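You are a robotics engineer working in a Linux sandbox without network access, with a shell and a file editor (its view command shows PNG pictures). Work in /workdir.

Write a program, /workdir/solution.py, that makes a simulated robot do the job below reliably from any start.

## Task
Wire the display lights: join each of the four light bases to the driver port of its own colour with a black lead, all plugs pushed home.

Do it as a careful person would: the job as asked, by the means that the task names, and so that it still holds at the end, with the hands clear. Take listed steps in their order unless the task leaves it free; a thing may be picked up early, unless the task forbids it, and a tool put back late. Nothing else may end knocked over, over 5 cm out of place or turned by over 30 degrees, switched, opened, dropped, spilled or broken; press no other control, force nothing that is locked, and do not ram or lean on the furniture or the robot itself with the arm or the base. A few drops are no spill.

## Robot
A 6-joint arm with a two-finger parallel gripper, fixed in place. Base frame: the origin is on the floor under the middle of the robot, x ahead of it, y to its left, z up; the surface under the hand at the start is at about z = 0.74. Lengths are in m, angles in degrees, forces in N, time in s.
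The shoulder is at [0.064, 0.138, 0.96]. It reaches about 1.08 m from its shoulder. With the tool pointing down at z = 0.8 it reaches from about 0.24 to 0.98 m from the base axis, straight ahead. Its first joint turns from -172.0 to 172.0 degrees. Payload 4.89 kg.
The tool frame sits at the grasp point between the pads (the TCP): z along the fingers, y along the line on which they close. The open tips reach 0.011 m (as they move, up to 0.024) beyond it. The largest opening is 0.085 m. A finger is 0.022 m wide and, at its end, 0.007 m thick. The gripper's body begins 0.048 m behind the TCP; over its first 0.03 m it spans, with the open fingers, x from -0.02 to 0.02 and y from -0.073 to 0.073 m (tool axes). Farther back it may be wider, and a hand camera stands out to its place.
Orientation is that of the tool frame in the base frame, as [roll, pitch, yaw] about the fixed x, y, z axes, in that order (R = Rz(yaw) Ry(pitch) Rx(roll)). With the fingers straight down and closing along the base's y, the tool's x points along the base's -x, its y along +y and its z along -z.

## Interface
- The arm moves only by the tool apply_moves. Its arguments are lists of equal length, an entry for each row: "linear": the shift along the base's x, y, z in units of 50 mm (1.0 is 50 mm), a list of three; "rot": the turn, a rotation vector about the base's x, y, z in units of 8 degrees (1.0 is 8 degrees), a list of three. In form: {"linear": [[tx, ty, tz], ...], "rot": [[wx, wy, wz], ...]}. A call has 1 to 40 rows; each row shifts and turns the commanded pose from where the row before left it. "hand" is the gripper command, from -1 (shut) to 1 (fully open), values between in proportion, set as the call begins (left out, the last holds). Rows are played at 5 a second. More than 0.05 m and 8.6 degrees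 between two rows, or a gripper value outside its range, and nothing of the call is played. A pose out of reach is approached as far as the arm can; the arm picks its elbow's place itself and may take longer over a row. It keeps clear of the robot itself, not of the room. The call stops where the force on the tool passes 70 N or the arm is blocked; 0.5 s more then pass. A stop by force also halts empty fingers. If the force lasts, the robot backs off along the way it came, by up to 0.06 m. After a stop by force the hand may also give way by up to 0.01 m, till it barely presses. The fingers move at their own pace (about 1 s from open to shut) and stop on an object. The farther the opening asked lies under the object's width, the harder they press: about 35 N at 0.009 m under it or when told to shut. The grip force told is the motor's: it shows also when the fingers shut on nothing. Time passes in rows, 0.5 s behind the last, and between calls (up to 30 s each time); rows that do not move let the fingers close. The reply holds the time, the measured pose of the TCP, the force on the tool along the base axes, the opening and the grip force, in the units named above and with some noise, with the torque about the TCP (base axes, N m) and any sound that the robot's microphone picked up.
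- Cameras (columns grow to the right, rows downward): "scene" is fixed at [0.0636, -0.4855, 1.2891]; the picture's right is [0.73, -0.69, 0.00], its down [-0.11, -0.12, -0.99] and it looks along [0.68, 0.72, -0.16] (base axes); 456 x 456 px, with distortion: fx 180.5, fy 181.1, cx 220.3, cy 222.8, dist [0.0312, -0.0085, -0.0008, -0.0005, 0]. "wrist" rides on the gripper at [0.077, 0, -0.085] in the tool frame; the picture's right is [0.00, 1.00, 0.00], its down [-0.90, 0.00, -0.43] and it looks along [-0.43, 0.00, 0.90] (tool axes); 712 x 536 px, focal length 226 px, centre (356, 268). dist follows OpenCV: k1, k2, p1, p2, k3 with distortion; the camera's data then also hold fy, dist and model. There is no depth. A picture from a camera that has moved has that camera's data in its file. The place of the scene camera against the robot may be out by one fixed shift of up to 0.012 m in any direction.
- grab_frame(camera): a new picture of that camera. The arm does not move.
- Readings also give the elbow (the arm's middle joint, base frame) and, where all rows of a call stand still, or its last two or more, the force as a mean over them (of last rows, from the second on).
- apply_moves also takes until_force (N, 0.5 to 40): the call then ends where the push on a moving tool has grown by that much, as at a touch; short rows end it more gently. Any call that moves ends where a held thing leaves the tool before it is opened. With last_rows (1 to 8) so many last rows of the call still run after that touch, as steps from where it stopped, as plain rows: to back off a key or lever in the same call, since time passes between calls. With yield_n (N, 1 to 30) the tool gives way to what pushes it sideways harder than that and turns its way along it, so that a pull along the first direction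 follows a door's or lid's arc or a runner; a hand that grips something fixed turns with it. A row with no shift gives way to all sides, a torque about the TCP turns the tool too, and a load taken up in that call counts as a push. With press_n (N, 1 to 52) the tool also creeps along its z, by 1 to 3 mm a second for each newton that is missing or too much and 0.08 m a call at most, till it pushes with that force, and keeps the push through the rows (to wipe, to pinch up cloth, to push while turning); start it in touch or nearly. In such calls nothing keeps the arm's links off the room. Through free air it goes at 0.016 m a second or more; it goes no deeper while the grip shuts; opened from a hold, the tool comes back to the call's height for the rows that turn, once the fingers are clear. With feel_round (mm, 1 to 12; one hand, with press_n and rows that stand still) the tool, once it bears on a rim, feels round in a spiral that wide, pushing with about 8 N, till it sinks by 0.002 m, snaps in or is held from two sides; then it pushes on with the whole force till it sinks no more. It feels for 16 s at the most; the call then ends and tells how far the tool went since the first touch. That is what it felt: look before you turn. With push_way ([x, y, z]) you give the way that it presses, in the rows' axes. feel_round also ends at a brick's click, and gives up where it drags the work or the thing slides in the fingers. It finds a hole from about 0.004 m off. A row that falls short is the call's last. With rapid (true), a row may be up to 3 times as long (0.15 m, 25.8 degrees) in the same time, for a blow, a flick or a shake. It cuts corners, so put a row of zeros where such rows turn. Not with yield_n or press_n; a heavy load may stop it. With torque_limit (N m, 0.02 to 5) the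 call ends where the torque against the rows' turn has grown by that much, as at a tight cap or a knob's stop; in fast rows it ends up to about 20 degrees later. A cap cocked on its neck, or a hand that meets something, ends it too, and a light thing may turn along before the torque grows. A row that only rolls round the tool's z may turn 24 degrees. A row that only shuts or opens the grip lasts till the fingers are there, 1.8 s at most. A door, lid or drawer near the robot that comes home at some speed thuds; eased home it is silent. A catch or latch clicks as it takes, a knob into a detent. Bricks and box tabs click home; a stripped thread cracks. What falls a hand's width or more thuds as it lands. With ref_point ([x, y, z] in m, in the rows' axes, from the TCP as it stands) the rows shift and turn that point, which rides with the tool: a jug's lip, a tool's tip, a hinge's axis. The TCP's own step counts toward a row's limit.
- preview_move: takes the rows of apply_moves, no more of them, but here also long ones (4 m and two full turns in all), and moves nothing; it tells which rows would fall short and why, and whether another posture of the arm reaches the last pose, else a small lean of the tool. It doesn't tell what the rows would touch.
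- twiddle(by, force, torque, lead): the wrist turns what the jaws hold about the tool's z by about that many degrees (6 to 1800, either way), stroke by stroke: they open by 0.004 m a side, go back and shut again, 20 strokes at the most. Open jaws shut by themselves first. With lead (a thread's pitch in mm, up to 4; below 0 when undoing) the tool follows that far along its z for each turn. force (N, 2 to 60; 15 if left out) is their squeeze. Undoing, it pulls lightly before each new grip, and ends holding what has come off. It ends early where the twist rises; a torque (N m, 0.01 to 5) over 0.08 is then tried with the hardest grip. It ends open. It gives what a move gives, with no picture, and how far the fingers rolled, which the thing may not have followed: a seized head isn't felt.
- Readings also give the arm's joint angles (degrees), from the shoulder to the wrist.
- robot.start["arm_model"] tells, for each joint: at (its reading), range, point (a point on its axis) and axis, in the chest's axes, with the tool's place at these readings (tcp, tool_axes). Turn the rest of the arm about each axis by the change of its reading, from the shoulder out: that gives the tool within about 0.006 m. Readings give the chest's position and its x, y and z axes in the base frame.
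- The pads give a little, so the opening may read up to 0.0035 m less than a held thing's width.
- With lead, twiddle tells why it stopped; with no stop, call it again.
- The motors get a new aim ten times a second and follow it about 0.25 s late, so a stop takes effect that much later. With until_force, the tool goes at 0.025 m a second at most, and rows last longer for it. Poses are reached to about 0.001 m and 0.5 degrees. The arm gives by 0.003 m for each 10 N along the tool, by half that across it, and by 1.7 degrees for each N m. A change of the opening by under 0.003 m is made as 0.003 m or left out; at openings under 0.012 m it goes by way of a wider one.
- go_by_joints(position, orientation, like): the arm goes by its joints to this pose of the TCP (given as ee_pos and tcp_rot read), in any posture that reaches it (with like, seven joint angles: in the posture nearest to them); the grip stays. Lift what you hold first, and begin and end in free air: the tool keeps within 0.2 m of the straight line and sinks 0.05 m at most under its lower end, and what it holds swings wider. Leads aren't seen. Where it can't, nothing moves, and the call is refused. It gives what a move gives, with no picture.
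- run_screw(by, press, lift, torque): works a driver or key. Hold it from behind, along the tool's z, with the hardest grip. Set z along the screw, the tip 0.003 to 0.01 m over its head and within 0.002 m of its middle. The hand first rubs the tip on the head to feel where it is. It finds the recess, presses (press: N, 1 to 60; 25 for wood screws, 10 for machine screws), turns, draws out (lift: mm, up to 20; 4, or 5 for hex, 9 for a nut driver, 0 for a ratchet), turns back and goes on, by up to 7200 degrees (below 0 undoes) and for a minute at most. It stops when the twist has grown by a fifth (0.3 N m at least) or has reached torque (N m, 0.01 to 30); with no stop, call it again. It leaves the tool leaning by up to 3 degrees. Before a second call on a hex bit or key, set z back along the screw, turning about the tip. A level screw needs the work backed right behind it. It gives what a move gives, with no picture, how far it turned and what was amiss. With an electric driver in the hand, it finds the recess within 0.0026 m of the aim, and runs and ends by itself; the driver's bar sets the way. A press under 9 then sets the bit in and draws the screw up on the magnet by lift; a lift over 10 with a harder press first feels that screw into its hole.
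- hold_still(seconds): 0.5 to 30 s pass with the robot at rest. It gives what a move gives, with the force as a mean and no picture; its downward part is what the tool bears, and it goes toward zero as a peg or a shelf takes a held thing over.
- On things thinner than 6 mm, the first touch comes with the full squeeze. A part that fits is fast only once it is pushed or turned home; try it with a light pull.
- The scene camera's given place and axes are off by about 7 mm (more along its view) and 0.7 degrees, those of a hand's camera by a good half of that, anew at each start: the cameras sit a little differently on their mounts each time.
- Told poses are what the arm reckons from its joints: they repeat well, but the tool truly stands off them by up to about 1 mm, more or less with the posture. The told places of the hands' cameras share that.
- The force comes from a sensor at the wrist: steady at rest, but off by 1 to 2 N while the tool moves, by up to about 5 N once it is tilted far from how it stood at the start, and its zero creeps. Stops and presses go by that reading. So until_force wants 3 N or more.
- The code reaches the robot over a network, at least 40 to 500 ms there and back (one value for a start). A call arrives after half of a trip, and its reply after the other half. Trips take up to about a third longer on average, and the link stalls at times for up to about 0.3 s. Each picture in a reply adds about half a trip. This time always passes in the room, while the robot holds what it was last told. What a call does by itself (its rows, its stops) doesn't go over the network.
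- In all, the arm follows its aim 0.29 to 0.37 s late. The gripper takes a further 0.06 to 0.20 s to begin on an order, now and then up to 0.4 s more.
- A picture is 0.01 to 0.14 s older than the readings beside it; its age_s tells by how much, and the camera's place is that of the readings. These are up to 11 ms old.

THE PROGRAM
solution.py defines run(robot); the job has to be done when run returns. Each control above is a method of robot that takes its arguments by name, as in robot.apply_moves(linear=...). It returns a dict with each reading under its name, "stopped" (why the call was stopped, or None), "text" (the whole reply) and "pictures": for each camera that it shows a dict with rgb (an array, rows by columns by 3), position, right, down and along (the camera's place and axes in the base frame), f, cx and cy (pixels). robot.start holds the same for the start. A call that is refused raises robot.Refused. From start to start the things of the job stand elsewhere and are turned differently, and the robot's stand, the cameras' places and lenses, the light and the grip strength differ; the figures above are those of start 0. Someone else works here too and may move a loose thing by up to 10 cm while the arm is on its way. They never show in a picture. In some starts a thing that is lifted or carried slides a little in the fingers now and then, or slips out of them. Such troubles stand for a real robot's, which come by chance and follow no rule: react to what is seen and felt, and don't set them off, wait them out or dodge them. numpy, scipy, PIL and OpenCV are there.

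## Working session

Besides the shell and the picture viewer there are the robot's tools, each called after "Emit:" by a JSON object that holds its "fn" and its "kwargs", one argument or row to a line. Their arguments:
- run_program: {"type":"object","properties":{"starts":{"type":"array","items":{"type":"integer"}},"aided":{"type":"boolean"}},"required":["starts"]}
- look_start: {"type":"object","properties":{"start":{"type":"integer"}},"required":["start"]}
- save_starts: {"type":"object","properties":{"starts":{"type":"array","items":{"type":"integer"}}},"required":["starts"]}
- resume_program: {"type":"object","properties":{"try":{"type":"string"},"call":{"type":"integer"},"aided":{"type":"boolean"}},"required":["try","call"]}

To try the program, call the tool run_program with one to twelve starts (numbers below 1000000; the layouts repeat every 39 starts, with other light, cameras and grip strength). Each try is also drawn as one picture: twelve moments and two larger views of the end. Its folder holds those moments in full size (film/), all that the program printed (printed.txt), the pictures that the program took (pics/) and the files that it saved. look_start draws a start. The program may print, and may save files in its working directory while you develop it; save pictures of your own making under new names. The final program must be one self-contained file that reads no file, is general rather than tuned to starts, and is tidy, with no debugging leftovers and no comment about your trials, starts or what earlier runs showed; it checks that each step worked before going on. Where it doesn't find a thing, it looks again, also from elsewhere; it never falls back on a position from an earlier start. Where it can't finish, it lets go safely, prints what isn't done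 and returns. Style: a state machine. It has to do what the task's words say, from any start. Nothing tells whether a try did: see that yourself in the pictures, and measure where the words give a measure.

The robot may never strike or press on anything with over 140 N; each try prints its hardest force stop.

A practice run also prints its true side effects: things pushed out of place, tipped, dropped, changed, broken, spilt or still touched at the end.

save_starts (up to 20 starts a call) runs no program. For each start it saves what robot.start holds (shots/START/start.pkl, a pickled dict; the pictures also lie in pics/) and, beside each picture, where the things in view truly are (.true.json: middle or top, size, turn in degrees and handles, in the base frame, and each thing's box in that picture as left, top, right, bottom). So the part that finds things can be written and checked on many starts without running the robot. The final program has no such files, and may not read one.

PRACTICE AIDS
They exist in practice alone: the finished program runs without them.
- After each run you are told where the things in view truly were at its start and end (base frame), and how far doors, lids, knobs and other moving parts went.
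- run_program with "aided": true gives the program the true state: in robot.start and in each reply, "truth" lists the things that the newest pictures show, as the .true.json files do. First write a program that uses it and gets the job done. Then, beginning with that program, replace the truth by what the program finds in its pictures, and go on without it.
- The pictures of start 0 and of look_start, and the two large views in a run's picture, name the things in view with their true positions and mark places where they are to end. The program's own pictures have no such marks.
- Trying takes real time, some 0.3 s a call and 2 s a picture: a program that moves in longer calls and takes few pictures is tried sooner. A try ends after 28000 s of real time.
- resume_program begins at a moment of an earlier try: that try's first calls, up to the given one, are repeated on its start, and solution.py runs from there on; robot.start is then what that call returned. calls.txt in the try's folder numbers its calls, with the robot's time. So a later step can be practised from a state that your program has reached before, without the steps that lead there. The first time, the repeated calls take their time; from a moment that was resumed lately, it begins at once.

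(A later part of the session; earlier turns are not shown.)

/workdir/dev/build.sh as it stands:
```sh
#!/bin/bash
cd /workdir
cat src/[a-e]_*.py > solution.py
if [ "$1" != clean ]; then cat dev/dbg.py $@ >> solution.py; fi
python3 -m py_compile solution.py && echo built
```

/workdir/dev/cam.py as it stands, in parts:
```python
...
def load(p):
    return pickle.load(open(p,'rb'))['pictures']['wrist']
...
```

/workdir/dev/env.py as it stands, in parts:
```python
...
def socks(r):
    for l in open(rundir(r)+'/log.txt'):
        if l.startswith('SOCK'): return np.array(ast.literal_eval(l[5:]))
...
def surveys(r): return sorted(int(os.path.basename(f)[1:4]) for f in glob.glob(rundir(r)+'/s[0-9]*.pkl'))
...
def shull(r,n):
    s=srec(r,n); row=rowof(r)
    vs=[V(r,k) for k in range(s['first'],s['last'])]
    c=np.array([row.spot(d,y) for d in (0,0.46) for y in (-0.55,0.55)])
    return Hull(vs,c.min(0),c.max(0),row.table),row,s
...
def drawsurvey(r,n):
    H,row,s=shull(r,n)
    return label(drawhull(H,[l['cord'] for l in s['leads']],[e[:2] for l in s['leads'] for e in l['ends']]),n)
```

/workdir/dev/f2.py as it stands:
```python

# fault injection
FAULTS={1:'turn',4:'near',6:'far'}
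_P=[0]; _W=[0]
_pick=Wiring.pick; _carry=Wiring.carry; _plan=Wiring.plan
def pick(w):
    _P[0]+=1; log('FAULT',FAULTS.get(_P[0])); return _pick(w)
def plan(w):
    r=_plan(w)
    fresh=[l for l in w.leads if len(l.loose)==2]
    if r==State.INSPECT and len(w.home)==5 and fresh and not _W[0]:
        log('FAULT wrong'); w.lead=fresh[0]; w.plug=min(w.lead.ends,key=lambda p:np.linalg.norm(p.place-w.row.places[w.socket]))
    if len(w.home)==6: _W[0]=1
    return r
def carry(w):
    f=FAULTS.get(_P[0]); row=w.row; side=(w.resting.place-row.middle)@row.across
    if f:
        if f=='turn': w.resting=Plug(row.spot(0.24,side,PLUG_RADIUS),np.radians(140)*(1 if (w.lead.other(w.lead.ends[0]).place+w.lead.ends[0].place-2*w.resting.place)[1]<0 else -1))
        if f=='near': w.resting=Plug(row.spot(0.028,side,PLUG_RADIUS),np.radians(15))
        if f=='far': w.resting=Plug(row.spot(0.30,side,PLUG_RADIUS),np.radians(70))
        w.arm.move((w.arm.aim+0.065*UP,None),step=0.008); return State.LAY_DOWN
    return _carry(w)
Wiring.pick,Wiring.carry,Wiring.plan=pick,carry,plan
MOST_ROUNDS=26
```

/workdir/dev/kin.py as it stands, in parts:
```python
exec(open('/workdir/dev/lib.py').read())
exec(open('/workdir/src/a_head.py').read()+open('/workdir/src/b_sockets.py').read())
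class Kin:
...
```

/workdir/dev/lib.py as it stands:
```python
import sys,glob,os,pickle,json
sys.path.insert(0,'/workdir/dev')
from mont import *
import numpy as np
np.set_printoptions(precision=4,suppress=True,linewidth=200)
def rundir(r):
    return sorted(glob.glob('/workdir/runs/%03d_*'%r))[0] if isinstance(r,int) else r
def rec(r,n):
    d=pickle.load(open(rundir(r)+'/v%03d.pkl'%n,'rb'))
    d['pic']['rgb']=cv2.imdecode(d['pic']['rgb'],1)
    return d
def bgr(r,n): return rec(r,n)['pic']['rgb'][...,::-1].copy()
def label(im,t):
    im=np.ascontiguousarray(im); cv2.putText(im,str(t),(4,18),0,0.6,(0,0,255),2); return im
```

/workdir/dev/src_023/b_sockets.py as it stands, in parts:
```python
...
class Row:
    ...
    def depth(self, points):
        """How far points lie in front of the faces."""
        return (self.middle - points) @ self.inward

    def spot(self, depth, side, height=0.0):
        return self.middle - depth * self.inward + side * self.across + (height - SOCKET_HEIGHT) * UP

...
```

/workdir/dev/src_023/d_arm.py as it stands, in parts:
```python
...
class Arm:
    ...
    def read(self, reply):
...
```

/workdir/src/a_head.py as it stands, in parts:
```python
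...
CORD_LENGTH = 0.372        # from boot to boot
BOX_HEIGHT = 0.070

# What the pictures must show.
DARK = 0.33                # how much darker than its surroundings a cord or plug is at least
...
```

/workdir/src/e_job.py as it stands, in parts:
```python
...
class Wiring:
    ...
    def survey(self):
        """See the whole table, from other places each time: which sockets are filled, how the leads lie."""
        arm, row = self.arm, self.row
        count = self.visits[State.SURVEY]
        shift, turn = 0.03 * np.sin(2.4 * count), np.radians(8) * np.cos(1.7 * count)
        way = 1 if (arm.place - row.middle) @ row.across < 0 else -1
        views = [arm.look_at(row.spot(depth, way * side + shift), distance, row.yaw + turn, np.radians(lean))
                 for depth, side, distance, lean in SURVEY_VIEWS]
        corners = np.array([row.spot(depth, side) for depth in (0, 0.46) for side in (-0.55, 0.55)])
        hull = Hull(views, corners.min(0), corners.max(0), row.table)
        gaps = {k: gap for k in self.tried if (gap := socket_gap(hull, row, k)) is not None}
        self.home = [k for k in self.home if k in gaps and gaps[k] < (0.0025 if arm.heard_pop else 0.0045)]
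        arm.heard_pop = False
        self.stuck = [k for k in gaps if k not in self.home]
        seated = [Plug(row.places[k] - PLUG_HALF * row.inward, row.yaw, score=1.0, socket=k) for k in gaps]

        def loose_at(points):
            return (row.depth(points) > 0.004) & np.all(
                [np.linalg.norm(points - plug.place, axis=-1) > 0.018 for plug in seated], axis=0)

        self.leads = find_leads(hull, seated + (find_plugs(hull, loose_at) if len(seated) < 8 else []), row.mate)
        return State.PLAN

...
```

View /workdir/dev/v.png

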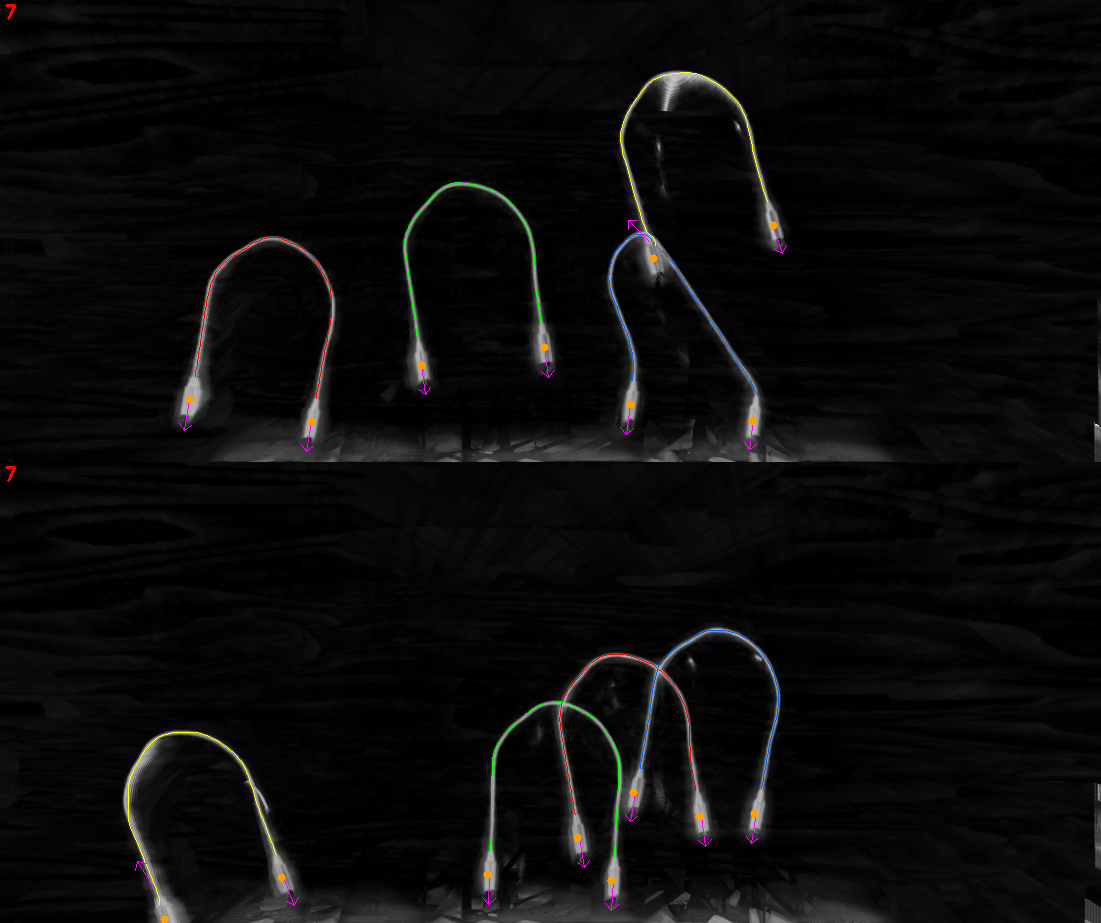

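```bash
cd /workdir && cat dev/t4.py; cat dev/t3.py; nproc; python3 - <<'E'
import glob,json,numpy as np,os
for k in sorted(os.listdir('shots'),key=int):
    th=[t for f in glob.glob('shots/%s/pics/*.true.json'%k) for t in json.load(open(f))['things']]
    P=np.array([t['centre'] for t in th if t['name']=='lead plug'])
    B={t['name']:t for t in th if t['name']!='lead plug'}
    if k=='0':
        for n,t in B.items(): print(n,{a:b for a,b in t.items() if a in('centre','top','size','turn')})
    d=[t for n,t in B.items() if 'driver' in n and 'size' in t]
    if not d: print(k,'?'); continue
    t=d[0]; c=np.array(t.get('centre',t.get('top')))
    face=c[0]-min(t['size'][:2])/2
    j=P[:,0].argmax()
    print(k,'face %.3f'%face,'mindepth %.3f side %.3f'%(face-P[j,0],P[j,1]-c[1]),'maxdepth %.3f'%(face-P[:,0].min()),'side %.3f %.3f'%(P[:,1].min()-c[1],P[:,1].max()-c[1]))
E
```

```text
exec(open('/workdir/dev/env.py').read())
r='/workdir/runs/023_start17'
P=np.array([0.572,0.377,0.746])
print([(t['centre'],t['yaw'],t['tilt']) for t in V(r,124).truth if t['name']=='lead plug'])
ims=[]
for k in range(116,127):
    v=V(r,k); u=v.project(P).astype(int); im=bgr(r,k); im=cv2.copyMakeBorder(im,60,60,60,60,0)
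    d=cv2.copyMakeBorder(cv2.cvtColor(np.uint8(255*darkness(v)*~gripper_mask(v)),8),60,60,60,60,0)
    if (u<0).any() or u[0]>711 or u[1]>535: continue
    c=np.vstack([cv2.resize(i[u[1]+10:u[1]+110,u[0]+10:u[0]+110],None,fx=2,fy=2,interpolation=cv2.INTER_CUBIC) for i in (im,d)]); ims.append(label(c,k))
top=drawsurvey(r,116)
row=np.hstack(ims); W=max(row.shape[1],top.shape[1])
pad=lambda i:cv2.copyMakeBorder(i,0,0,0,W-i.shape[1],0)
cv2.imwrite('/workdir/dev/v.png',np.vstack([pad(row),pad(top)]))
exec(open('/workdir/dev/env.py').read())
from multiprocessing import Pool
def truthleads(vs):
    out=[]
    for v in vs:
        T=v.truth
        for i,t in enumerate(T):
            if t['name']=='black lead' and [x['name'] for x in T[i+1:i+3]]==['lead plug']*2:
                out.append((np.array(T[i+1]['centre']),np.array(T[i+2]['centre'])))
    return out
def job(a):
    r,n=a
    H,row,s=shull(r,n); TL=truthleads(H.views)
    seated=[Plug(row.places[k]-0.014*row.inward,row.yaw,score=1.0,socket=k) for k in s['filled']]
    t=time.process_time()
    P=find_plugs(H,lambda p:(row.depth(p)>0.004)&np.all([np.linalg.norm(p-q.place,axis=-1)>0.018 for q in seated],axis=0)) if len(seated)<8 else []
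    L=find_leads(H,seated+P,row.mate); o=[]
    for l in L:
        a,b=(e.place for e in l.ends)
        ok=any(max(np.linalg.norm(a-x),np.linalg.norm(b-y))<0.008 for p in TL for x,y in (p,p[::-1]))
        o.append('%s%s%.0f/%.0f'%('FBD'[2-len(l.loose)],'' if ok else '!!',l.cost,l.margin))
    return '%s %d n%d+%d %s t%.0f'%(r[-7:],n,sum(p.score>CLEAR_SCORE for p in P),sum(p.score<=CLEAR_SCORE for p in P),' '.join(o),time.process_time()-t)
if __name__=='__main__':
    jobs=[(r,n) for a in sys.argv[2:] for r in sorted(glob.glob('/workdir/runs/%s*'%a)) for n in surveys(r)[eval(sys.argv[1])]]
    with Pool(2) as p:
        for x in p.imap(job,jobs): print(x,flush=True)
2
black lead {'centre': [0.683, -0.047, 0.742]}
0 ?
1 ?
2 ?
3 ?
4 ?
5 ?
6 ?
7 ?
8 ?
9 ?
10 ?
11 ?
12 ?
13 ?
14 ?
15 ?
16 ?
17 ?
18 ?
19 ?
20 ?
21 ?
22 ?
23 ?
24 ?
25 ?
26 ?
27 ?
28 ?
29 ?
30 ?
31 ?
32 ?
33 ?
34 ?
35 ?
36 ?
37 ?
38 ?
```

```bash
cd /workdir && cat > dev/t7.py <<'E'
exec(open('/workdir/dev/env.py').read())
seen={}
for r in sorted(glob.glob('/workdir/runs/0[12]*')):
    st=int(r.split('start')[1])%39
    try: S=socks(r)
    except Exception: continue
    if S is not None: seen[st]=S
for st,S in sorted(seen.items()):
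    fs=glob.glob('/workdir/shots/%d/pics/*.true.json'%st)
    T=np.array([t['centre'] for f in fs for t in json.load(open(f))['things'] if t['name']=='lead plug'])
    c=S.mean(0); j=T[:,0].argmax()
    print(st,'face %.3f y %.3f mindepth %.3f side %.3f maxdepth %.3f sides %.3f %.3f'%(c[0],c[1],c[0]-T[j,0],T[j,1]-c[1],c[0]-T[:,0].min(),T[:,1].min()-c[1],T[:,1].max()-c[1]))
E
python3 dev/t7.py; cat runs/022_start38/log.txt | grep '^<' | cut -c1-150 | grep -v SURVEY | tail -32
```

```text
0 face 0.868 y 0.250 mindepth 0.069 side 0.034 maxdepth 0.184 sides -0.357 0.201
1 face 0.819 y 0.249 mindepth 0.048 side -0.228 maxdepth 0.196 sides -0.228 0.302
2 face 0.820 y 0.299 mindepth 0.041 side -0.336 maxdepth 0.130 sides -0.336 0.343
3 face 0.870 y 0.248 mindepth 0.050 side -0.114 maxdepth 0.147 sides -0.297 0.220
4 face 0.920 y 0.150 mindepth 0.069 side -0.058 maxdepth 0.186 sides -0.243 0.305
5 face 0.770 y 0.250 mindepth 0.042 side 0.229 maxdepth 0.150 sides -0.227 0.347
6 face 0.819 y 0.150 mindepth 0.050 side -0.056 maxdepth 0.160 sides -0.227 0.221
7 face 0.820 y 0.200 mindepth 0.051 side 0.023 maxdepth 0.205 sides -0.290 0.210
8 face 0.769 y 0.200 mindepth 0.041 side -0.296 maxdepth 0.185 sides -0.296 0.350
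9 face 0.869 y 0.299 mindepth 0.076 side -0.060 maxdepth 0.203 sides -0.237 0.243
10 face 0.821 y 0.199 mindepth 0.058 side -0.124 maxdepth 0.168 sides -0.194 0.341
11 face 0.869 y 0.201 mindepth 0.048 side 0.234 maxdepth 0.120 sides -0.193 0.358
12 face 0.869 y 0.200 mindepth 0.046 side 0.147 maxdepth 0.189 sides -0.177 0.192
13 face 0.820 y 0.298 mindepth 0.071 side -0.050 maxdepth 0.200 sides -0.192 0.237
14 face 0.771 y 0.251 mindepth 0.031 side 0.101 maxdepth 0.150 sides -0.323 0.215
15 face 0.771 y 0.149 mindepth 0.043 side 0.188 maxdepth 0.168 sides -0.321 0.310
16 face 0.820 y 0.200 mindepth 0.069 side 0.185 maxdepth 0.164 sides -0.345 0.185
17 face 0.821 y 0.199 mindepth 0.056 side -0.122 maxdepth 0.161 sides -0.328 0.202
18 face 0.819 y 0.199 mindepth 0.063 side -0.299 maxdepth 0.134 sides -0.299 0.308
19 face 0.820 y 0.201 mindepth 0.085 side 0.345 maxdepth 0.187 sides -0.199 0.345
20 face 0.869 y 0.151 mindepth 0.069 side 0.039 maxdepth 0.153 sides -0.337 0.298
21 face 0.870 y 0.149 mindepth 0.040 side 0.097 maxdepth 0.159 sides -0.064 0.334
22 face 0.770 y 0.249 mindepth 0.046 side -0.196 maxdepth 0.213 sides -0.196 0.242
23 face 0.771 y 0.250 mindepth 0.051 side 0.168 maxdepth 0.127 sides -0.352 0.207
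24 face 0.769 y 0.150 mindepth 0.056 side -0.239 maxdepth 0.181 sides -0.239 0.184
25 face 0.821 y 0.200 mindepth 0.044 side -0.027 maxdepth 0.169 sides -0.216 0.353
26 face 0.819 y 0.100 mindepth 0.055 side -0.217 maxdepth 0.167 sides -0.328 0.335
27 face 0.769 y 0.150 mindepth 0.060 side 0.199 maxdepth 0.154 sides -0.352 0.199
28 face 0.820 y 0.200 mindepth 0.039 side -0.239 maxdepth 0.235 sides -0.361 0.223
29 face 0.820 y 0.199 mindepth 0.056 side 0.063 maxdepth 0.169 sides -0.305 0.329
30 face 0.869 y 0.199 mindepth 0.038 side 0.336 maxdepth 0.140 sides -0.337 0.336
31 face 0.770 y 0.250 mindepth 0.075 side 0.092 maxdepth 0.159 sides -0.287 0.198
32 face 0.820 y 0.151 mindepth 0.043 side 0.193 maxdepth 0.152 sides -0.310 0.193
33 face 0.871 y 0.199 mindepth 0.063 side -0.140 maxdepth 0.145 sides -0.238 0.349
34 face 0.820 y -0.200 mindepth 0.061 side -0.113 maxdepth 0.105 sides -0.237 0.209
35 face 0.820 y 0.200 mindepth 0.063 side -0.077 maxdepth 0.157 sides -0.227 0.196
36 face 0.820 y 0.201 mindepth 0.076 side 0.015 maxdepth 0.156 sides -0.200 0.199
37 face 0.869 y 0.201 mindepth 0.082 side -0.041 maxdepth 0.175 sides -0.316 0.208
38 face 0.820 y 0.251 mindepth 0.003 side -0.385 maxdepth 0.130 sides -0.385 0.205
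< FEEL INSERT v91-90 cpu0.0 
< INSERT FEEL v91-90 cpu0.0 gap=10.9 off=-1.2 snap=False
< FEEL INSERT v91-90 cpu0.0 
< INSERT RELEASE v91-90 cpu0.0 gap=2.2 off=-1.1 snap=True
< PLAN INSPECT v98-97 cpu0.0 (0.7411 0.2533 0.7459 y5 p-1 s0.41 kNone) -> 3
< INSPECT TOW v98-97 cpu0.0 (0.7411 0.2533 0.7459 y5 p-1 s0.41 kNone) -> 3
< PLAN INSPECT v105-104 cpu0.0 (0.5730 0.2736 0.7454 y-67 p0 s0.37 kNone) -> 3
< INSPECT PICK v105-108 cpu0.4 (0.5731 0.2736 0.7457 y-66 p0 s0.00 kNone) -> 3
< PICK CARRY v109-108 cpu0.0 (0.5731 0.2736 0.7457 y-66 p0 s0.00 kNone) -> 3
< CARRY INSERT v109-108 cpu0.0 
< PLAN REGRIP v116-115 cpu0.0 (0.5731 0.2736 0.7457 y-66 p0 s0.00 kNone) -> 3
< REGRIP UNPLUG v116-115 cpu0.0 
< UNPLUG LAY_DOWN v116-115 cpu0.0 
< PLAN INSPECT v123-122 cpu0.0 (0.7205 0.2009 0.7462 y-3 p-4 s0.47 kNone) -> 3
< INSPECT PICK v123-126 cpu0.5 (0.7210 0.2008 0.7457 y-2 p0 s0.00 kNone) -> 3
< PICK CARRY v127-126 cpu0.0 (0.7210 0.2008 0.7457 y-2 p0 s0.00 kNone) -> 3
< CARRY INSERT v127-126 cpu0.0 
< INSERT RELEASE v127-126 cpu0.0 gap=0.7 off=-1.2 snap=True
< PLAN INSPECT v134-133 cpu0.0 (0.8128 -0.1283 0.7479 y8 p-3 s0.16 kNone) -> 0
< INSPECT TOW v134-133 cpu0.0 (0.8128 -0.1283 0.7479 y8 p-3 s0.16 kNone) -> 0
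< PLAN INSPECT v141-140 cpu0.0 (0.7633 -0.1428 0.7464 y21 p-1 s0.40 kNone) -> 0
< INSPECT PICK v141-144 cpu0.4 (0.7639 -0.1434 0.7457 y22 p0 s0.00 kNone) -> 0
< PICK CARRY v145-144 cpu0.0 (0.7639 -0.1434 0.7457 y22 p0 s0.00 kNone) -> 0
< CARRY INSERT v145-144 cpu0.0 
< INSERT RELEASE v145-144 cpu0.0 gap=0.6 off=-0.5 snap=True
< PLAN INSPECT v152-151 cpu0.0 (0.7725 -0.0116 0.7455 y-7 p0 s0.44 kNone) -> 2
< INSPECT PICK v152-155 cpu0.4 (0.7723 -0.0117 0.7457 y-7 p0 s0.00 kNone) -> 2
< PICK CARRY v156-155 cpu0.0 (0.7723 -0.0117 0.7457 y-7 p0 s0.00 kNone) -> 2
< CARRY INSERT v156-155 cpu0.0 
< INSERT RELEASE v156-155 cpu0.0 gap=1.0 off=-0.8 snap=True
< PLAN FINISH v163-162 cpu0.0 (0.7723 -0.0117 0.7457 y-7 p0 s0.00 kNone) -> 2
< FINISH END v163-163 cpu0.0 
```

View /workdir/shots/38/pics/000_wrist.png

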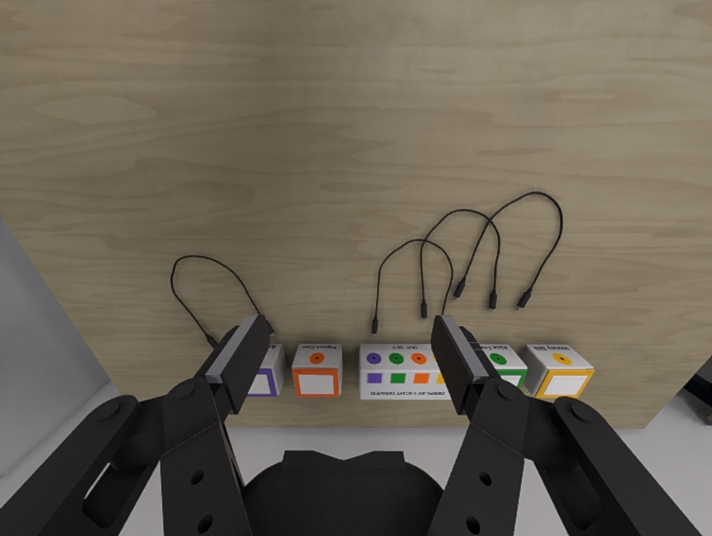

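```bash
cd /workdir && python3 - <<'E'
def sub(f,a,b):
    s=open(f).read(); assert s.count(a)==1,(f,a,s.count(a)); open(f,'w').write(s.replace(a,b))
e='src/e_job.py'
sub(e,'''for depth in (0, 0.46) for side''','''for depth in (-0.06, 0.46) for side''')
sub(e,'''            return (row.depth(points) > 0.004) & np.all(
''','''            return row.open_ground(points) & np.all(
''')
sub('src/b_sockets.py','''    def spot(self''','''    def open_ground(self, points):
        """Whether points lie in front of the boxes, or past the ends of their row."""
        end = np.abs((self.places - self.middle) @ self.across).max() + BOX_HALF_WIDTH
        return (self.depth(points) > 0.004) | (np.abs((points - self.middle) @ self.across) > end + 0.004)

    def spot(self''')
sub('src/a_head.py','''BOX_HEIGHT = 0.070
''','''BOX_HEIGHT = 0.070
BOX_HALF_WIDTH = 0.045     # of a light base
''')
sub('dev/env.py','for d in (0,0.46)','for d in (-0.06,0.46)')
sub('dev/t3.py','(row.depth(p)>0.004)&','row.open_ground(p)&')
E
time python3 dev/t3.py 'slice(None)' 022_start38; grep '^< SURVEY' runs/022_start38/log.txt | grep -o 'c[-0-9.]* m[0-9.]*\]\|SURVEY' | tr '\n' ' ' | sed 's/SURVEY/\n/g'
```

```text
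start38 7 n8+0 F5/85 F6/84 F7/83 F7/83 t7
start38 18 n7+3 F6/84 F7/70 F7/70 F10/19 t9
start38 29 n7+0 F6/84 F6/84 F7/83 B12/78 t7
start38 40 n6+2 D-19/81 F6/36 F7/46 F7/83 t9
start38 51 n5+4 D-20/82 F5/36 F8/47 F13/16 t11
start38 58 n6+1 D-21/89 F6/64 F7/83 F7/37 t9
start38 69 n5+0 D-19/109 B6/59 F7/59 F7/83 t7
start38 80 n4+0 D-23/113 D-18/108 F6/84 F7/83 t7
start38 91 n2+5 D-23/111 D-19/109 B7/83 F17/9 t10
start38 98 n2+1 D-24/114 D-22/112 B9/81 F13/77 t7
start38 109 n2+0 D-22/40 D-21/37 F5/85 t6
start38 116 n3+0 D-23/59 D-20/110 B9/59 F10/80 t7
start38 127 n1+3 D-22/79 D-21/88 D-16/79 F20/13 t9
start38 134 n2+1 D-23/90 D-21/75 D-16/75 F6/33 t7
start38 145 n1+0 D-23/113 D-19/75 D-17/75 B14/76 t5
start38 156 n0+0 D-23/113 D-22/88 D-21/77 D-15/77 t5

 c6.5 m51.3] c6.9 m83.1] c7.8 m51.3] c51.5 m38.5] 
 c6.3 m83.7] c6.8 m83.2] c7.9 m82.1] c12.9 m18.5] 
 c6.9 m77.5] c7.0 m77.5] c11.5 m78.5] c20.6 m69.4] 
 c-18.7 m87.1] c6.2 m36.5] c6.6 m47.8] c6.8 m83.2] 
 c-20.3 m77.8] c5.9 m36.8] c7.3 m44.9] c11.3 m19.4] 
 c-20.6 m94.5] c6.9 m77.2] c7.0 m41.2] 
 c-19.4 m109.4] c5.9 m52.5] c6.7 m52.5] c62.9 m27.1] 
 c-23.0 m113.0] c-18.2 m108.2] c6.6 m83.4] 
 c-22.8 m103.2] c-18.5 m92.0] c7.2 m43.8] c17.9 m6.1] 
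 c-23.3 m113.3] c-21.6 m111.6] c10.0 m80.0] c13.3 m31.0] 
 c-22.6 m108.3] c-21.3 m76.7] c-16.4 m76.7] c7.8 m82.2] 
 c-23.3 m59.3] c-20.2 m110.2] c7.5 m82.5] c9.3 m59.3] 
 c-21.6 m79.3] c-21.3 m87.9] c-16.5 m79.3] c22.1 m9.1] 
 c-23.3 m84.0] c-20.8 m74.7] c-16.2 m74.7] c6.4 m32.9] 
 c-23.0 m113.0] c-19.2 m74.0] c-16.7 m74.0] c13.7 m76.3] 
 c-23.0 m102.2] c-22.3 m87.7] c-20.7 m75.8] c-14.6 m75.8] 
real	1m15.445s
user	2m27.759s
sys	0m0.524s
```

```bash
cd /workdir && time python3 dev/t3.py 'slice(None)' 020 > /tmp/t3_020.txt; grep -c . /tmp/t3_020.txt; grep '!!' /tmp/t3_020.txt; awk 'NF<8' /tmp/t3_020.txt
```

```text
99
real	6m45.193s
user	13m7.329s
sys	0m1.419s
```

```bash
cd /workdir && rm -rf runs/*/pics && dev/build.sh dev/f2.py
```

```text
built
```

Emit:
{"fn": "run_program", "kwargs": {
  "starts": [17,38,15],
  "aided": true
}}

```text
start 17: the program ran to its end; ended at 1685 s after 794 calls; force stops 0; side effects: none; picture: runs/024_start17/film.png
truly, at the start (base frame, m): black lead middle [0.582, 0.304, 0.743]; lead plug middle [0.66, 0.401, 0.746], turned -67.0 degrees; lead plug middle [0.707, 0.289, 0.746], turned -73.0 degrees; black lead middle [0.642, 0.299, 0.742]; lead plug middle [0.744, 0.37, 0.746], turned -85.0 degrees; lead plug middle [0.756, 0.246, 0.746], turned -84.0 degrees; black lead middle [0.648, 0.121, 0.742]; lead plug middle [0.746, 0.199, 0.746], turned -81.0 degrees; lead plug middle [0.765, 0.077, 0.746], turned -81.0 degrees; black lead middle [0.637, -0.099, 0.742]; lead plug middle [0.725, -0.01, 0.746], turned -74.0 degrees; lead plug middle [0.759, -0.129, 0.746], turned -74.0 degrees
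truly, at the end (base frame, m): black lead middle [0.665, 0.469, 0.758]; lead plug middle [0.805, 0.49, 0.78], turned -90.0 degrees; lead plug middle [0.656, 0.38, 0.746], turned -174.0 degrees; black lead middle [0.704, 0.28, 0.759]; lead plug middle [0.804, 0.37, 0.78], turned -90.0 degrees; lead plug middle [0.804, 0.179, 0.78], turned -91.0 degrees; black lead middle [0.627, 0.05, 0.742]; lead plug middle [0.582, 0.199, 0.746], turned 7.0 degrees; lead plug middle [0.767, 0.077, 0.746], turned -56.0 degrees; black lead middle [0.637, -0.099, 0.742]; lead plug middle [0.725, -0.01, 0.746], turned -74.0 degrees; lead plug middle [0.759, -0.129, 0.746], turned -74.0 degrees
Not done: only 3 of the 8 plugs are home.

start 38: the program ran to its end; ended at 1545 s after 745 calls; force stops 0; side effects: none; picture: runs/024_start38/film.png
truly, at the start (base frame, m): black lead middle [0.593, 0.415, 0.743]; lead plug middle [0.711, 0.456, 0.746], turned -100.0 degrees; lead plug middle [0.69, 0.335, 0.746], turned -101.0 degrees; black lead middle [0.617, 0.322, 0.743]; lead plug middle [0.714, 0.401, 0.746], turned -81.0 degrees; lead plug middle [0.735, 0.279, 0.746], turned -81.0 degrees; black lead middle [0.666, 0.256, 0.742]; lead plug middle [0.778, 0.313, 0.746], turned -93.0 degrees; lead plug middle [0.772, 0.189, 0.746], turned -93.0 degrees; black lead middle [0.693, -0.112, 0.742]; lead plug middle [0.775, -0.017, 0.746], turned -70.0 degrees; lead plug middle [0.817, -0.134, 0.746], turned -70.0 degrees
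truly, at the end (base frame, m): black lead middle [0.704, 0.279, 0.761]; lead plug middle [0.806, 0.271, 0.78], turned -91.0 degrees; lead plug middle [0.804, 0.312, 0.779], turned -90.0 degrees; black lead middle [0.703, 0.325, 0.758]; lead plug middle [0.804, 0.42, 0.78], turned -90.0 degrees; lead plug middle [0.805, 0.229, 0.78], turned -91.0 degrees; black lead middle [0.626, 0.227, 0.748]; lead plug middle [0.686, 0.277, 0.746], turned -21.0 degrees; lead plug middle [0.723, 0.156, 0.746], turned -95.0 degrees; black lead middle [0.709, 0.073, 0.759]; lead plug middle [0.805, 0.187, 0.78], turned -91.0 degrees; lead plug middle [0.805, -0.04, 0.78], turned -90.0 degrees
Not done: only 6 of the 8 plugs are home.

start 15: the program ran to its end; ended at 1407 s after 715 calls; force stops 0; side effects: none; picture: runs/024_start15/film.png
truly, at the start (base frame, m): black lead middle [0.609, 0.377, 0.742]; lead plug middle [0.704, 0.459, 0.746], turned -79.0 degrees; lead plug middle [0.728, 0.337, 0.746], turned -79.0 degrees; black lead middle [0.537, 0.171, 0.743]; lead plug middle [0.662, 0.178, 0.746], turned -116.0 degrees; lead plug middle [0.607, 0.067, 0.746], turned -117.0 degrees; black lead middle [0.559, 0.031, 0.742]; lead plug middle [0.678, -0.007, 0.746], turned -78.0 degrees; black lead middle [0.533, -0.066, 0.744]; lead plug middle [0.659, -0.061, 0.746], turned -116.0 degrees; lead plug middle [0.603, -0.172, 0.746], turned -118.0 degrees
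truly, at the end (base frame, m): black lead middle [0.66, 0.327, 0.758]; lead plug middle [0.755, 0.44, 0.78], turned -90.0 degrees; lead plug middle [0.755, 0.213, 0.78], turned -91.0 degrees; black lead middle [0.656, 0.213, 0.758]; lead plug middle [0.756, 0.32, 0.779], turned -91.0 degrees; lead plug middle [0.755, 0.129, 0.78], turned -90.0 degrees; black lead middle [0.654, 0.076, 0.76]; lead plug middle [0.754, 0.171, 0.781], turned -91.0 degrees; lead plug middle [0.754, -0.02, 0.78], turned -90.0 degrees; black lead middle [0.659, -0.026, 0.761]; lead plug middle [0.754, 0.087, 0.78], turned -90.0 degrees; lead plug middle [0.755, -0.14, 0.781], turned -91.0 degrees
All four leads are plugged in.
```

```bash
cd /workdir && python3 dev/rep.py 024; for s in 17 38; do echo == $s; grep '^< \(PLAN\|INSPECT\|TOW\|PICK\|CARRY\)\|FAULT' runs/024_start$s/log.txt | cut -c1-110 | tail -48; done
```

```text
024_start15 FCsipLAYsiTOWsiTOWsiTOWsipcnR sipcnR sipLAYsipcnR sipLAYsipcnR sipcnR sipcnR sREGRIPUNPLUGLAYsiTOWsipcnSHOVER sipcnR sipcnR send 
   off 0.8 grip 25.7 10/1.4 14/1.0 20/0.2 11/1.2 9/1.8 12/-0.0 21/-2.7 21/6.3 13/2.2 31/-3.5 leads 444444444444444444 stops ['come_down'] ['heard: pop']
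024_start17 FCsipLAYsipcnR sipcnR sipLAYsipcnR sipLAYsTOWsTOWsiTOWsisiTOWsipcLAYsiTOWsisTOWsiTOWsiTOWsipcnSHOVER siTOWsiTOWsiTOWsisiTOWsiTOWsipsiTOWend 
   off 0.2 grip 24.5 9/1.3 9/1.5 14/1.9 5/-2.1 0/-4.3 leads 44444444444444444444444444 stops ['carry', 'lay_down', 'come_down', 'come_down'] []
024_start38 FCsipLAYsipcnR sipcnR siTOWsipLAYsipcnR sipLAYsiTOWsTOWsipcnR sTOWsiTOWsipcnR sipcnR sREGRIPUNPLUGLAYsipcnR ssssssssssend 
   off -0.9 grip 30.8 18/0.4 17/0.2 20/0.0 12/-0.8 11/0.4 14/0.8 11/0.9 leads 44444444434444444444444444 stops [] ['heard: pop']
== 17
< TOW SURVEY v116-115 cpu0.3 (0.5480 0.4083 0.7469 y-77 p-4 s0.17 kNone) -> 5
< PLAN INSPECT v123-122 cpu0.0 (0.5484 0.4609 0.7458 y65 p7 s0.16 kNone) -> 5
< INSPECT PICK v123-126 cpu0.4 (0.5472 0.4595 0.7472 y66 p0 s0.00 kNone) -> 5
FAULT None
< PICK CARRY v127-126 cpu0.0 (0.5472 0.4595 0.7472 y66 p0 s0.00 kNone) -> 5
< CARRY LAY_DOWN v127-126 cpu0.0 
< PLAN INSPECT v134-133 cpu0.0 (0.5495 0.4498 0.7484 y-134 p4 s0.31 kNone) -> 5
< INSPECT TOW v134-137 cpu0.4 (0.5495 0.4498 0.7484 y-134 p4 s0.31 kNone) -> 5
< TOW SURVEY v138-137 cpu0.3 (0.5495 0.4498 0.7484 y-134 p4 s0.31 kNone) -> 5
< PLAN INSPECT v145-144 cpu0.0 (0.5463 0.4491 0.7479 y-126 p7 s0.34 kNone) -> 5
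< INSPECT SURVEY v145-148 cpu0.4 (0.5463 0.4491 0.7479 y-126 p7 s0.34 kNone) -> 5
< PLAN TOW v156-155 cpu0.0 (0.5466 0.4484 0.7462 y-130 p22 s0.37 kNone) -> 5
< TOW SURVEY v156-155 cpu0.4 (0.5466 0.4484 0.7462 y-130 p22 s0.37 kNone) -> 5
< PLAN INSPECT v163-162 cpu0.0 (0.5467 0.4854 0.7485 y-152 p8 s0.36 kNone) -> 5
< INSPECT TOW v163-162 cpu0.0 (0.5467 0.4854 0.7485 y-152 p8 s0.36 kNone) -> 5
< TOW SURVEY v163-162 cpu2.8 (0.5467 0.4854 0.7485 y-152 p8 s0.36 kNone) -> 5
< PLAN INSPECT v170-169 cpu0.0 (0.5436 0.5237 0.7506 y-168 p6 s0.40 kNone) -> 5
< INSPECT TOW v170-169 cpu0.0 (0.5436 0.5237 0.7506 y-168 p6 s0.40 kNone) -> 5
< TOW SURVEY v170-169 cpu2.7 (0.5436 0.5237 0.7506 y-168 p6 s0.40 kNone) -> 5
< PLAN INSPECT v177-176 cpu0.0 (0.5557 0.5606 0.7489 y167 p0 s0.38 kNone) -> 5
< INSPECT PICK v177-180 cpu0.4 (0.5565 0.5622 0.7472 y152 p0 s0.00 kNone) -> 5
FAULT None
< PICK CARRY v181-180 cpu0.0 (0.5565 0.5622 0.7472 y152 p0 s0.00 kNone) -> 5
< CARRY INSERT v181-180 cpu0.0 
< PLAN INSPECT v188-187 cpu0.0 (0.7744 0.2854 0.7504 y-131 p-15 s0.31 kNone) -> 5
< INSPECT TOW v188-187 cpu0.0 (0.7744 0.2854 0.7504 y-131 p-15 s0.31 kNone) -> 5
< TOW SURVEY v188-187 cpu0.3 (0.7744 0.2854 0.7504 y-131 p-15 s0.31 kNone) -> 5
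< PLAN INSPECT v195-194 cpu0.0 (0.7958 0.3029 0.7462 y-166 p9 s0.16 kNone) -> 5
< INSPECT TOW v195-194 cpu0.0 (0.7958 0.3029 0.7462 y-166 p9 s0.16 kNone) -> 5
< TOW SURVEY v195-194 cpu0.4 (0.7958 0.3029 0.7462 y-166 p9 s0.16 kNone) -> 5
< PLAN INSPECT v202-201 cpu0.0 (0.7760 0.2823 0.7478 y-109 p-2 s0.32 kNone) -> 5
< INSPECT TOW v202-201 cpu0.0 (0.7760 0.2823 0.7478 y-109 p-2 s0.32 kNone) -> 5
< TOW SURVEY v202-201 cpu0.4 (0.7760 0.2823 0.7478 y-109 p-2 s0.32 kNone) -> 5
< PLAN INSPECT v209-208 cpu0.0 (0.6691 0.3160 0.7463 y61 p0 s0.19 kNone) -> 5
< INSPECT SURVEY v209-212 cpu0.4 (0.6691 0.3160 0.7463 y61 p0 s0.19 kNone) -> 5
< PLAN INSPECT v220-219 cpu0.0 (0.6685 0.3150 0.7471 y61 p7 s0.18 kNone) -> 5
< INSPECT TOW v220-219 cpu0.0 (0.6685 0.3150 0.7471 y61 p7 s0.18 kNone) -> 5
< TOW SURVEY v220-219 cpu0.3 (0.6685 0.3150 0.7471 y61 p7 s0.18 kNone) -> 5
< PLAN INSPECT v227-226 cpu0.0 (0.6816 0.3490 0.7463 y-173 p-3 s0.23 kNone) -> 5
< INSPECT TOW v227-226 cpu0.0 (0.6816 0.3490 0.7463 y-173 p-3 s0.23 kNone) -> 5
< TOW SURVEY v227-226 cpu2.1 (0.6816 0.3490 0.7463 y-173 p-3 s0.23 kNone) -> 5
< PLAN INSPECT v234-233 cpu0.0 (0.6740 0.3059 0.7471 y-87 p0 s0.30 kNone) -> 5
< INSPECT PICK v234-237 cpu0.4 (0.6739 0.3054 0.7472 y-88 p0 s0.00 kNone) -> 5
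FAULT None
< PICK SURVEY v238-237 cpu0.0 (0.6739 0.3054 0.7472 y-88 p0 s0.00 kNone) -> 5
< PLAN INSPECT v245-244 cpu0.0 (0.6741 0.3059 0.7470 y-87 p2 s0.30 kNone) -> 5
< INSPECT TOW v245-244 cpu0.0 (0.6741 0.3059 0.7470 y-87 p2 s0.30 kNone) -> 5
< TOW SURVEY v245-244 cpu0.3 (0.6741 0.3059 0.7470 y-87 p2 s0.30 kNone) -> 5
== 38
< PICK CARRY v73-72 cpu0.0 (0.7942 0.3587 0.7457 y14 p0 s0.00 kNone) -> 5
< CARRY INSERT v73-72 cpu0.0 
< PLAN INSPECT v80-79 cpu0.0 (0.7196 0.4640 0.7452 y10 p0 s0.47 kNone) -> 7
< INSPECT PICK v80-83 cpu0.4 (0.7198 0.4640 0.7457 y9 p0 s0.00 kNone) -> 7
FAULT far
< PICK CARRY v84-83 cpu0.0 (0.7198 0.4640 0.7457 y9 p0 s0.00 kNone) -> 7
< PLAN INSPECT v91-90 cpu0.0 (0.5205 0.4648 0.7458 y71 p0 s0.35 kNone) -> 7
< INSPECT TOW v91-90 cpu0.0 (0.5205 0.4648 0.7458 y71 p0 s0.35 kNone) -> 7
< TOW SURVEY v91-90 cpu0.4 (0.5205 0.4648 0.7458 y71 p0 s0.35 kNone) -> 7
< PLAN TOW v98-97 cpu0.0 (0.5501 0.4046 0.7455 y77 p0 s0.36 kNone) -> 7
< TOW SURVEY v98-97 cpu0.4 (0.5501 0.4046 0.7455 y77 p0 s0.36 kNone) -> 7
< PLAN INSPECT v105-104 cpu0.0 (0.5592 0.3647 0.7456 y65 p0 s0.35 kNone) -> 4
< INSPECT PICK v105-108 cpu0.3 (0.5592 0.3643 0.7457 y65 p0 s0.00 kNone) -> 4
FAULT None
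< PICK CARRY v109-108 cpu0.0 (0.5592 0.3643 0.7457 y65 p0 s0.00 kNone) -> 4
< CARRY INSERT v109-108 cpu0.0 
< PLAN TOW v116-115 cpu0.0 (0.7726 0.1895 0.7456 y6 p0 s0.45 kNone) -> 1
< TOW SURVEY v116-115 cpu0.3 (0.7726 0.1895 0.7456 y6 p0 s0.45 kNone) -> 1
< PLAN INSPECT v123-122 cpu0.0 (0.8141 -0.1303 0.7469 y10 p-4 s0.29 kNone) -> 0
< INSPECT TOW v123-122 cpu0.0 (0.8141 -0.1303 0.7469 y10 p-4 s0.29 kNone) -> 0
< TOW SURVEY v123-122 cpu0.3 (0.8141 -0.1303 0.7469 y10 p-4 s0.29 kNone) -> 0
< PLAN INSPECT v130-129 cpu0.0 (0.7614 -0.1297 0.7458 y25 p1 s0.36 kNone) -> 0
< INSPECT PICK v130-133 cpu0.4 (0.7615 -0.1300 0.7457 y23 p0 s0.00 kNone) -> 0
FAULT None
< PICK CARRY v134-133 cpu0.0 (0.7615 -0.1300 0.7457 y23 p0 s0.00 kNone) -> 0
< CARRY INSERT v134-133 cpu0.0 
< PLAN INSPECT v141-140 cpu0.0 (0.7726 -0.0120 0.7457 y-7 p0 s0.43 kNone) -> 2
FAULT wrong
< INSPECT PICK v141-144 cpu0.4 (0.7331 0.1868 0.7457 y1 p0 s0.00 kNone) -> 2
FAULT None
< PICK CARRY v145-144 cpu0.0 (0.7331 0.1868 0.7457 y1 p0 s0.00 kNone) -> 2
< CARRY INSERT v145-144 cpu0.0 
< PLAN REGRIP v152-151 cpu0.0 (0.7331 0.1868 0.7457 y1 p0 s0.00 kNone) -> 2
< PLAN INSPECT v159-158 cpu0.0 (0.7727 -0.0122 0.7456 y-7 p0 s0.44 kNone) -> 2
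< INSPECT PICK v159-162 cpu0.4 (0.7729 -0.0121 0.7457 y-6 p0 s0.00 kNone) -> 2
FAULT None
< PICK CARRY v163-162 cpu0.0 (0.7729 -0.0121 0.7457 y-6 p0 s0.00 kNone) -> 2
< CARRY INSERT v163-162 cpu0.0 
< PLAN SURVEY v170-169 cpu0.0 (0.7729 -0.0121 0.7457 y-6 p0 s0.00 kNone) -> 2
< PLAN SURVEY v177-176 cpu0.0 (0.7729 -0.0121 0.7457 y-6 p0 s0.00 kNone) -> 2
< PLAN SURVEY v184-183 cpu0.0 (0.7729 -0.0121 0.7457 y-6 p0 s0.00 kNone) -> 2
< PLAN SURVEY v191-190 cpu0.0 (0.7729 -0.0121 0.7457 y-6 p0 s0.00 kNone) -> 2
< PLAN SURVEY v198-197 cpu0.0 (0.7729 -0.0121 0.7457 y-6 p0 s0.00 kNone) -> 2
< PLAN SURVEY v205-204 cpu0.0 (0.7729 -0.0121 0.7457 y-6 p0 s0.00 kNone) -> 2
< PLAN SURVEY v212-211 cpu0.0 (0.7729 -0.0121 0.7457 y-6 p0 s0.00 kNone) -> 2
< PLAN SURVEY v219-218 cpu0.0 (0.7729 -0.0121 0.7457 y-6 p0 s0.00 kNone) -> 2
< PLAN SURVEY v226-225 cpu0.0 (0.7729 -0.0121 0.7457 y-6 p0 s0.00 kNone) -> 2
< PLAN SURVEY v233-232 cpu0.0 (0.7729 -0.0121 0.7457 y-6 p0 s0.00 kNone) -> 2
```

```bash
cd /workdir && grep '^< SURVEY' runs/024_start38/log.txt | sed -n '13,19p;26p' | sed 's/ 0\.7[4-8][0-9][0-9] y/ y/g' | cut -c1-520; python3 - <<'E'
exec(open('/workdir/dev/env.py').read())
r='/workdir/runs/024_start38'
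S=surveys(r); print(S)
ims=[drawsurvey(r,n)[100:,200:] for n in (S[16],S[17])]
r='/workdir/runs/024_start17'
S=surveys(r); print(S)
cv2.imwrite('/workdir/dev/v.png',np.vstack(ims))
ims=[drawsurvey(r,n)[:,520:] for n in S[6:24:2]]
cv2.imwrite('/workdir/dev/v2.png',np.vstack([np.hstack(ims[i:i+3]) for i in (0,3,6)]))
E
```

```text
< SURVEY PLAN v123-129 cpu10.0 home [6, 3, 5, 4] stuck [] [(0.8058 0.2302 y0 p0 s1.00 k3) (0.8057 0.4211 y0 p0 s1.00 k6) c-21.2 m56.5] [(0.7750 -0.0158 y19 p0 s0.38 kNone) (0.7614 -0.1297 y25 p1 s0.36 kNone) c6.3 m83.7] [(0.8058 0.2723 y0 p0 s1.00 k4) (0.8057 0.3143 y0 p0 s1.00 k5) c22.7 m56.5] [(0.7328 0.1867 y1 p0 s0.45 kNone) (0.6855 0.2789 y69 p2 s0.27 kNone) c27.3 m45.4]
< SURVEY PLAN v134-140 cpu10.9 home [6, 3, 5, 4, 0] stuck [] [(0.8058 0.2302 y0 p0 s1.00 k3) (0.8057 0.4211 y0 p0 s1.00 k6) c-18.3 m43.0] [(0.8058 -0.0389 y0 p0 s1.00 k0) (0.7726 -0.0120 y-7 p0 s0.43 kNone) c11.6 m78.4] [(0.8058 0.2723 y0 p0 s1.00 k4) (0.8057 0.3143 y0 p0 s1.00 k5) c20.7 m43.0] [(0.7327 0.1868 y1 p0 s0.44 kNone) (0.6854 0.2788 y70 p3 s0.29 kNone) c28.3 m31.0]
< SURVEY PLAN v145-151 cpu11.2 home [6, 3, 5, 4, 0, 2] stuck [] [(0.8058 0.2302 y0 p0 s1.00 k3) (0.8057 0.4211 y0 p0 s1.00 k6) c-19.1 m53.4] [(0.8058 -0.0389 y0 p0 s1.00 k0) (0.7726 -0.0121 y-7 p0 s0.45 kNone) c12.0 m78.0] [(0.8058 0.2723 y0 p0 s1.00 k4) (0.8057 0.3143 y0 p0 s1.00 k5) c20.3 m53.4] [(0.8058 0.1882 y0 p0 s1.00 k2) (0.6855 0.2792 y70 p0 s0.28 kNone) c33.9 m5.2]
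< SURVEY PLAN v152-158 cpu10.5 home [6, 3, 5, 4, 0] stuck [] [(0.8058 0.2302 y0 p0 s1.00 k3) (0.8057 0.4211 y0 p0 s1.00 k6) c-21.4 m56.3] [(0.8058 -0.0389 y0 p0 s1.00 k0) (0.7727 -0.0122 y-7 p0 s0.44 kNone) c11.0 m79.0] [(0.8058 0.2723 y0 p0 s1.00 k4) (0.8057 0.3143 y0 p0 s1.00 k5) c22.2 m56.3] [(0.7228 0.1571 y-4 p0 s0.45 kNone) (0.6854 0.2785 y69 p1 s0.29 kNone) c24.5 m35.4]
< SURVEY PLAN v163-169 cpu9.7 home [6, 3, 5, 4, 0, 2] stuck [] [(0.8058 -0.0389 y0 p0 s1.00 k0) (0.8058 0.1882 y0 p0 s1.00 k2) c-21.6 m111.6] [(0.8058 0.2302 y0 p0 s1.00 k3) (0.8057 0.4211 y0 p0 s1.00 k6) c-19.0 m49.3] [(0.8058 0.2723 y0 p0 s1.00 k4) (0.8057 0.3143 y0 p0 s1.00 k5) c21.4 m49.3] [(0.7228 0.1571 y-5 p0 s0.38 kNone) (0.6854 0.2785 y69 p1 s0.26 kNone) c26.3 m35.8]
< SURVEY PLAN v170-176 cpu9.6 home [6, 3, 5, 4, 0, 2] stuck [] [(0.8058 -0.0389 y0 p0 s1.00 k0) (0.8058 0.1882 y0 p0 s1.00 k2) c-21.4 m111.4] [(0.8058 0.2302 y0 p0 s1.00 k3) (0.8057 0.4211 y0 p0 s1.00 k6) c-19.8 m46.5] [(0.8058 0.2723 y0 p0 s1.00 k4) (0.8057 0.3143 y0 p0 s1.00 k5) c24.6 m46.5] [(0.7230 0.1571 y-4 p0 s0.37 kNone) (0.6857 0.2791 y70 p1 s0.29 kNone) c26.8 m47.9]
< SURVEY PLAN v177-183 cpu9.5 home [6, 3, 5, 4, 0, 2] stuck [] [(0.8058 -0.0389 y0 p0 s1.00 k0) (0.8058 0.1882 y0 p0 s1.00 k2) c-21.1 m111.1] [(0.8058 0.2302 y0 p0 s1.00 k3) (0.8057 0.4211 y0 p0 s1.00 k6) c-19.7 m67.1] [(0.8058 0.2723 y0 p0 s1.00 k4) (0.8057 0.3143 y0 p0 s1.00 k5) c20.0 m51.2] [(0.7227 0.1573 y-4 p0 s0.40 kNone) (0.6854 0.2788 y69 p2 s0.29 kNone) c26.3 m31.9]
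< SURVEY PLAN v226-232 cpu9.6 home [6, 3, 5, 4, 0, 2] stuck [] [(0.8058 -0.0389 y0 p0 s1.00 k0) (0.8058 0.1882 y0 p0 s1.00 k2) c-21.3 m111.3] [(0.8058 0.2302 y0 p0 s1.00 k3) (0.8057 0.4211 y0 p0 s1.00 k6) c-19.9 m62.4] [(0.8058 0.2723 y0 p0 s1.00 k4) (0.8057 0.3143 y0 p0 s1.00 k5) c21.6 m62.4] [(0.7223 0.1570 y-4 p-1 s0.41 kNone) (0.6852 0.2787 y70 p1 s0.29 kNone) c27.3 m53.4]
[7, 18, 29, 40, 51, 62, 73, 84, 91, 98, 109, 116, 123, 134, 145, 152, 163, 170, 177, 184, 191, 198, 205, 212, 219, 226]
[7, 18, 29, 40, 51, 62, 73, 80, 87, 98, 109, 116, 127, 138, 149, 156, 163, 170, 181, 188, 195, 202, 213, 220, 227, 238]
```

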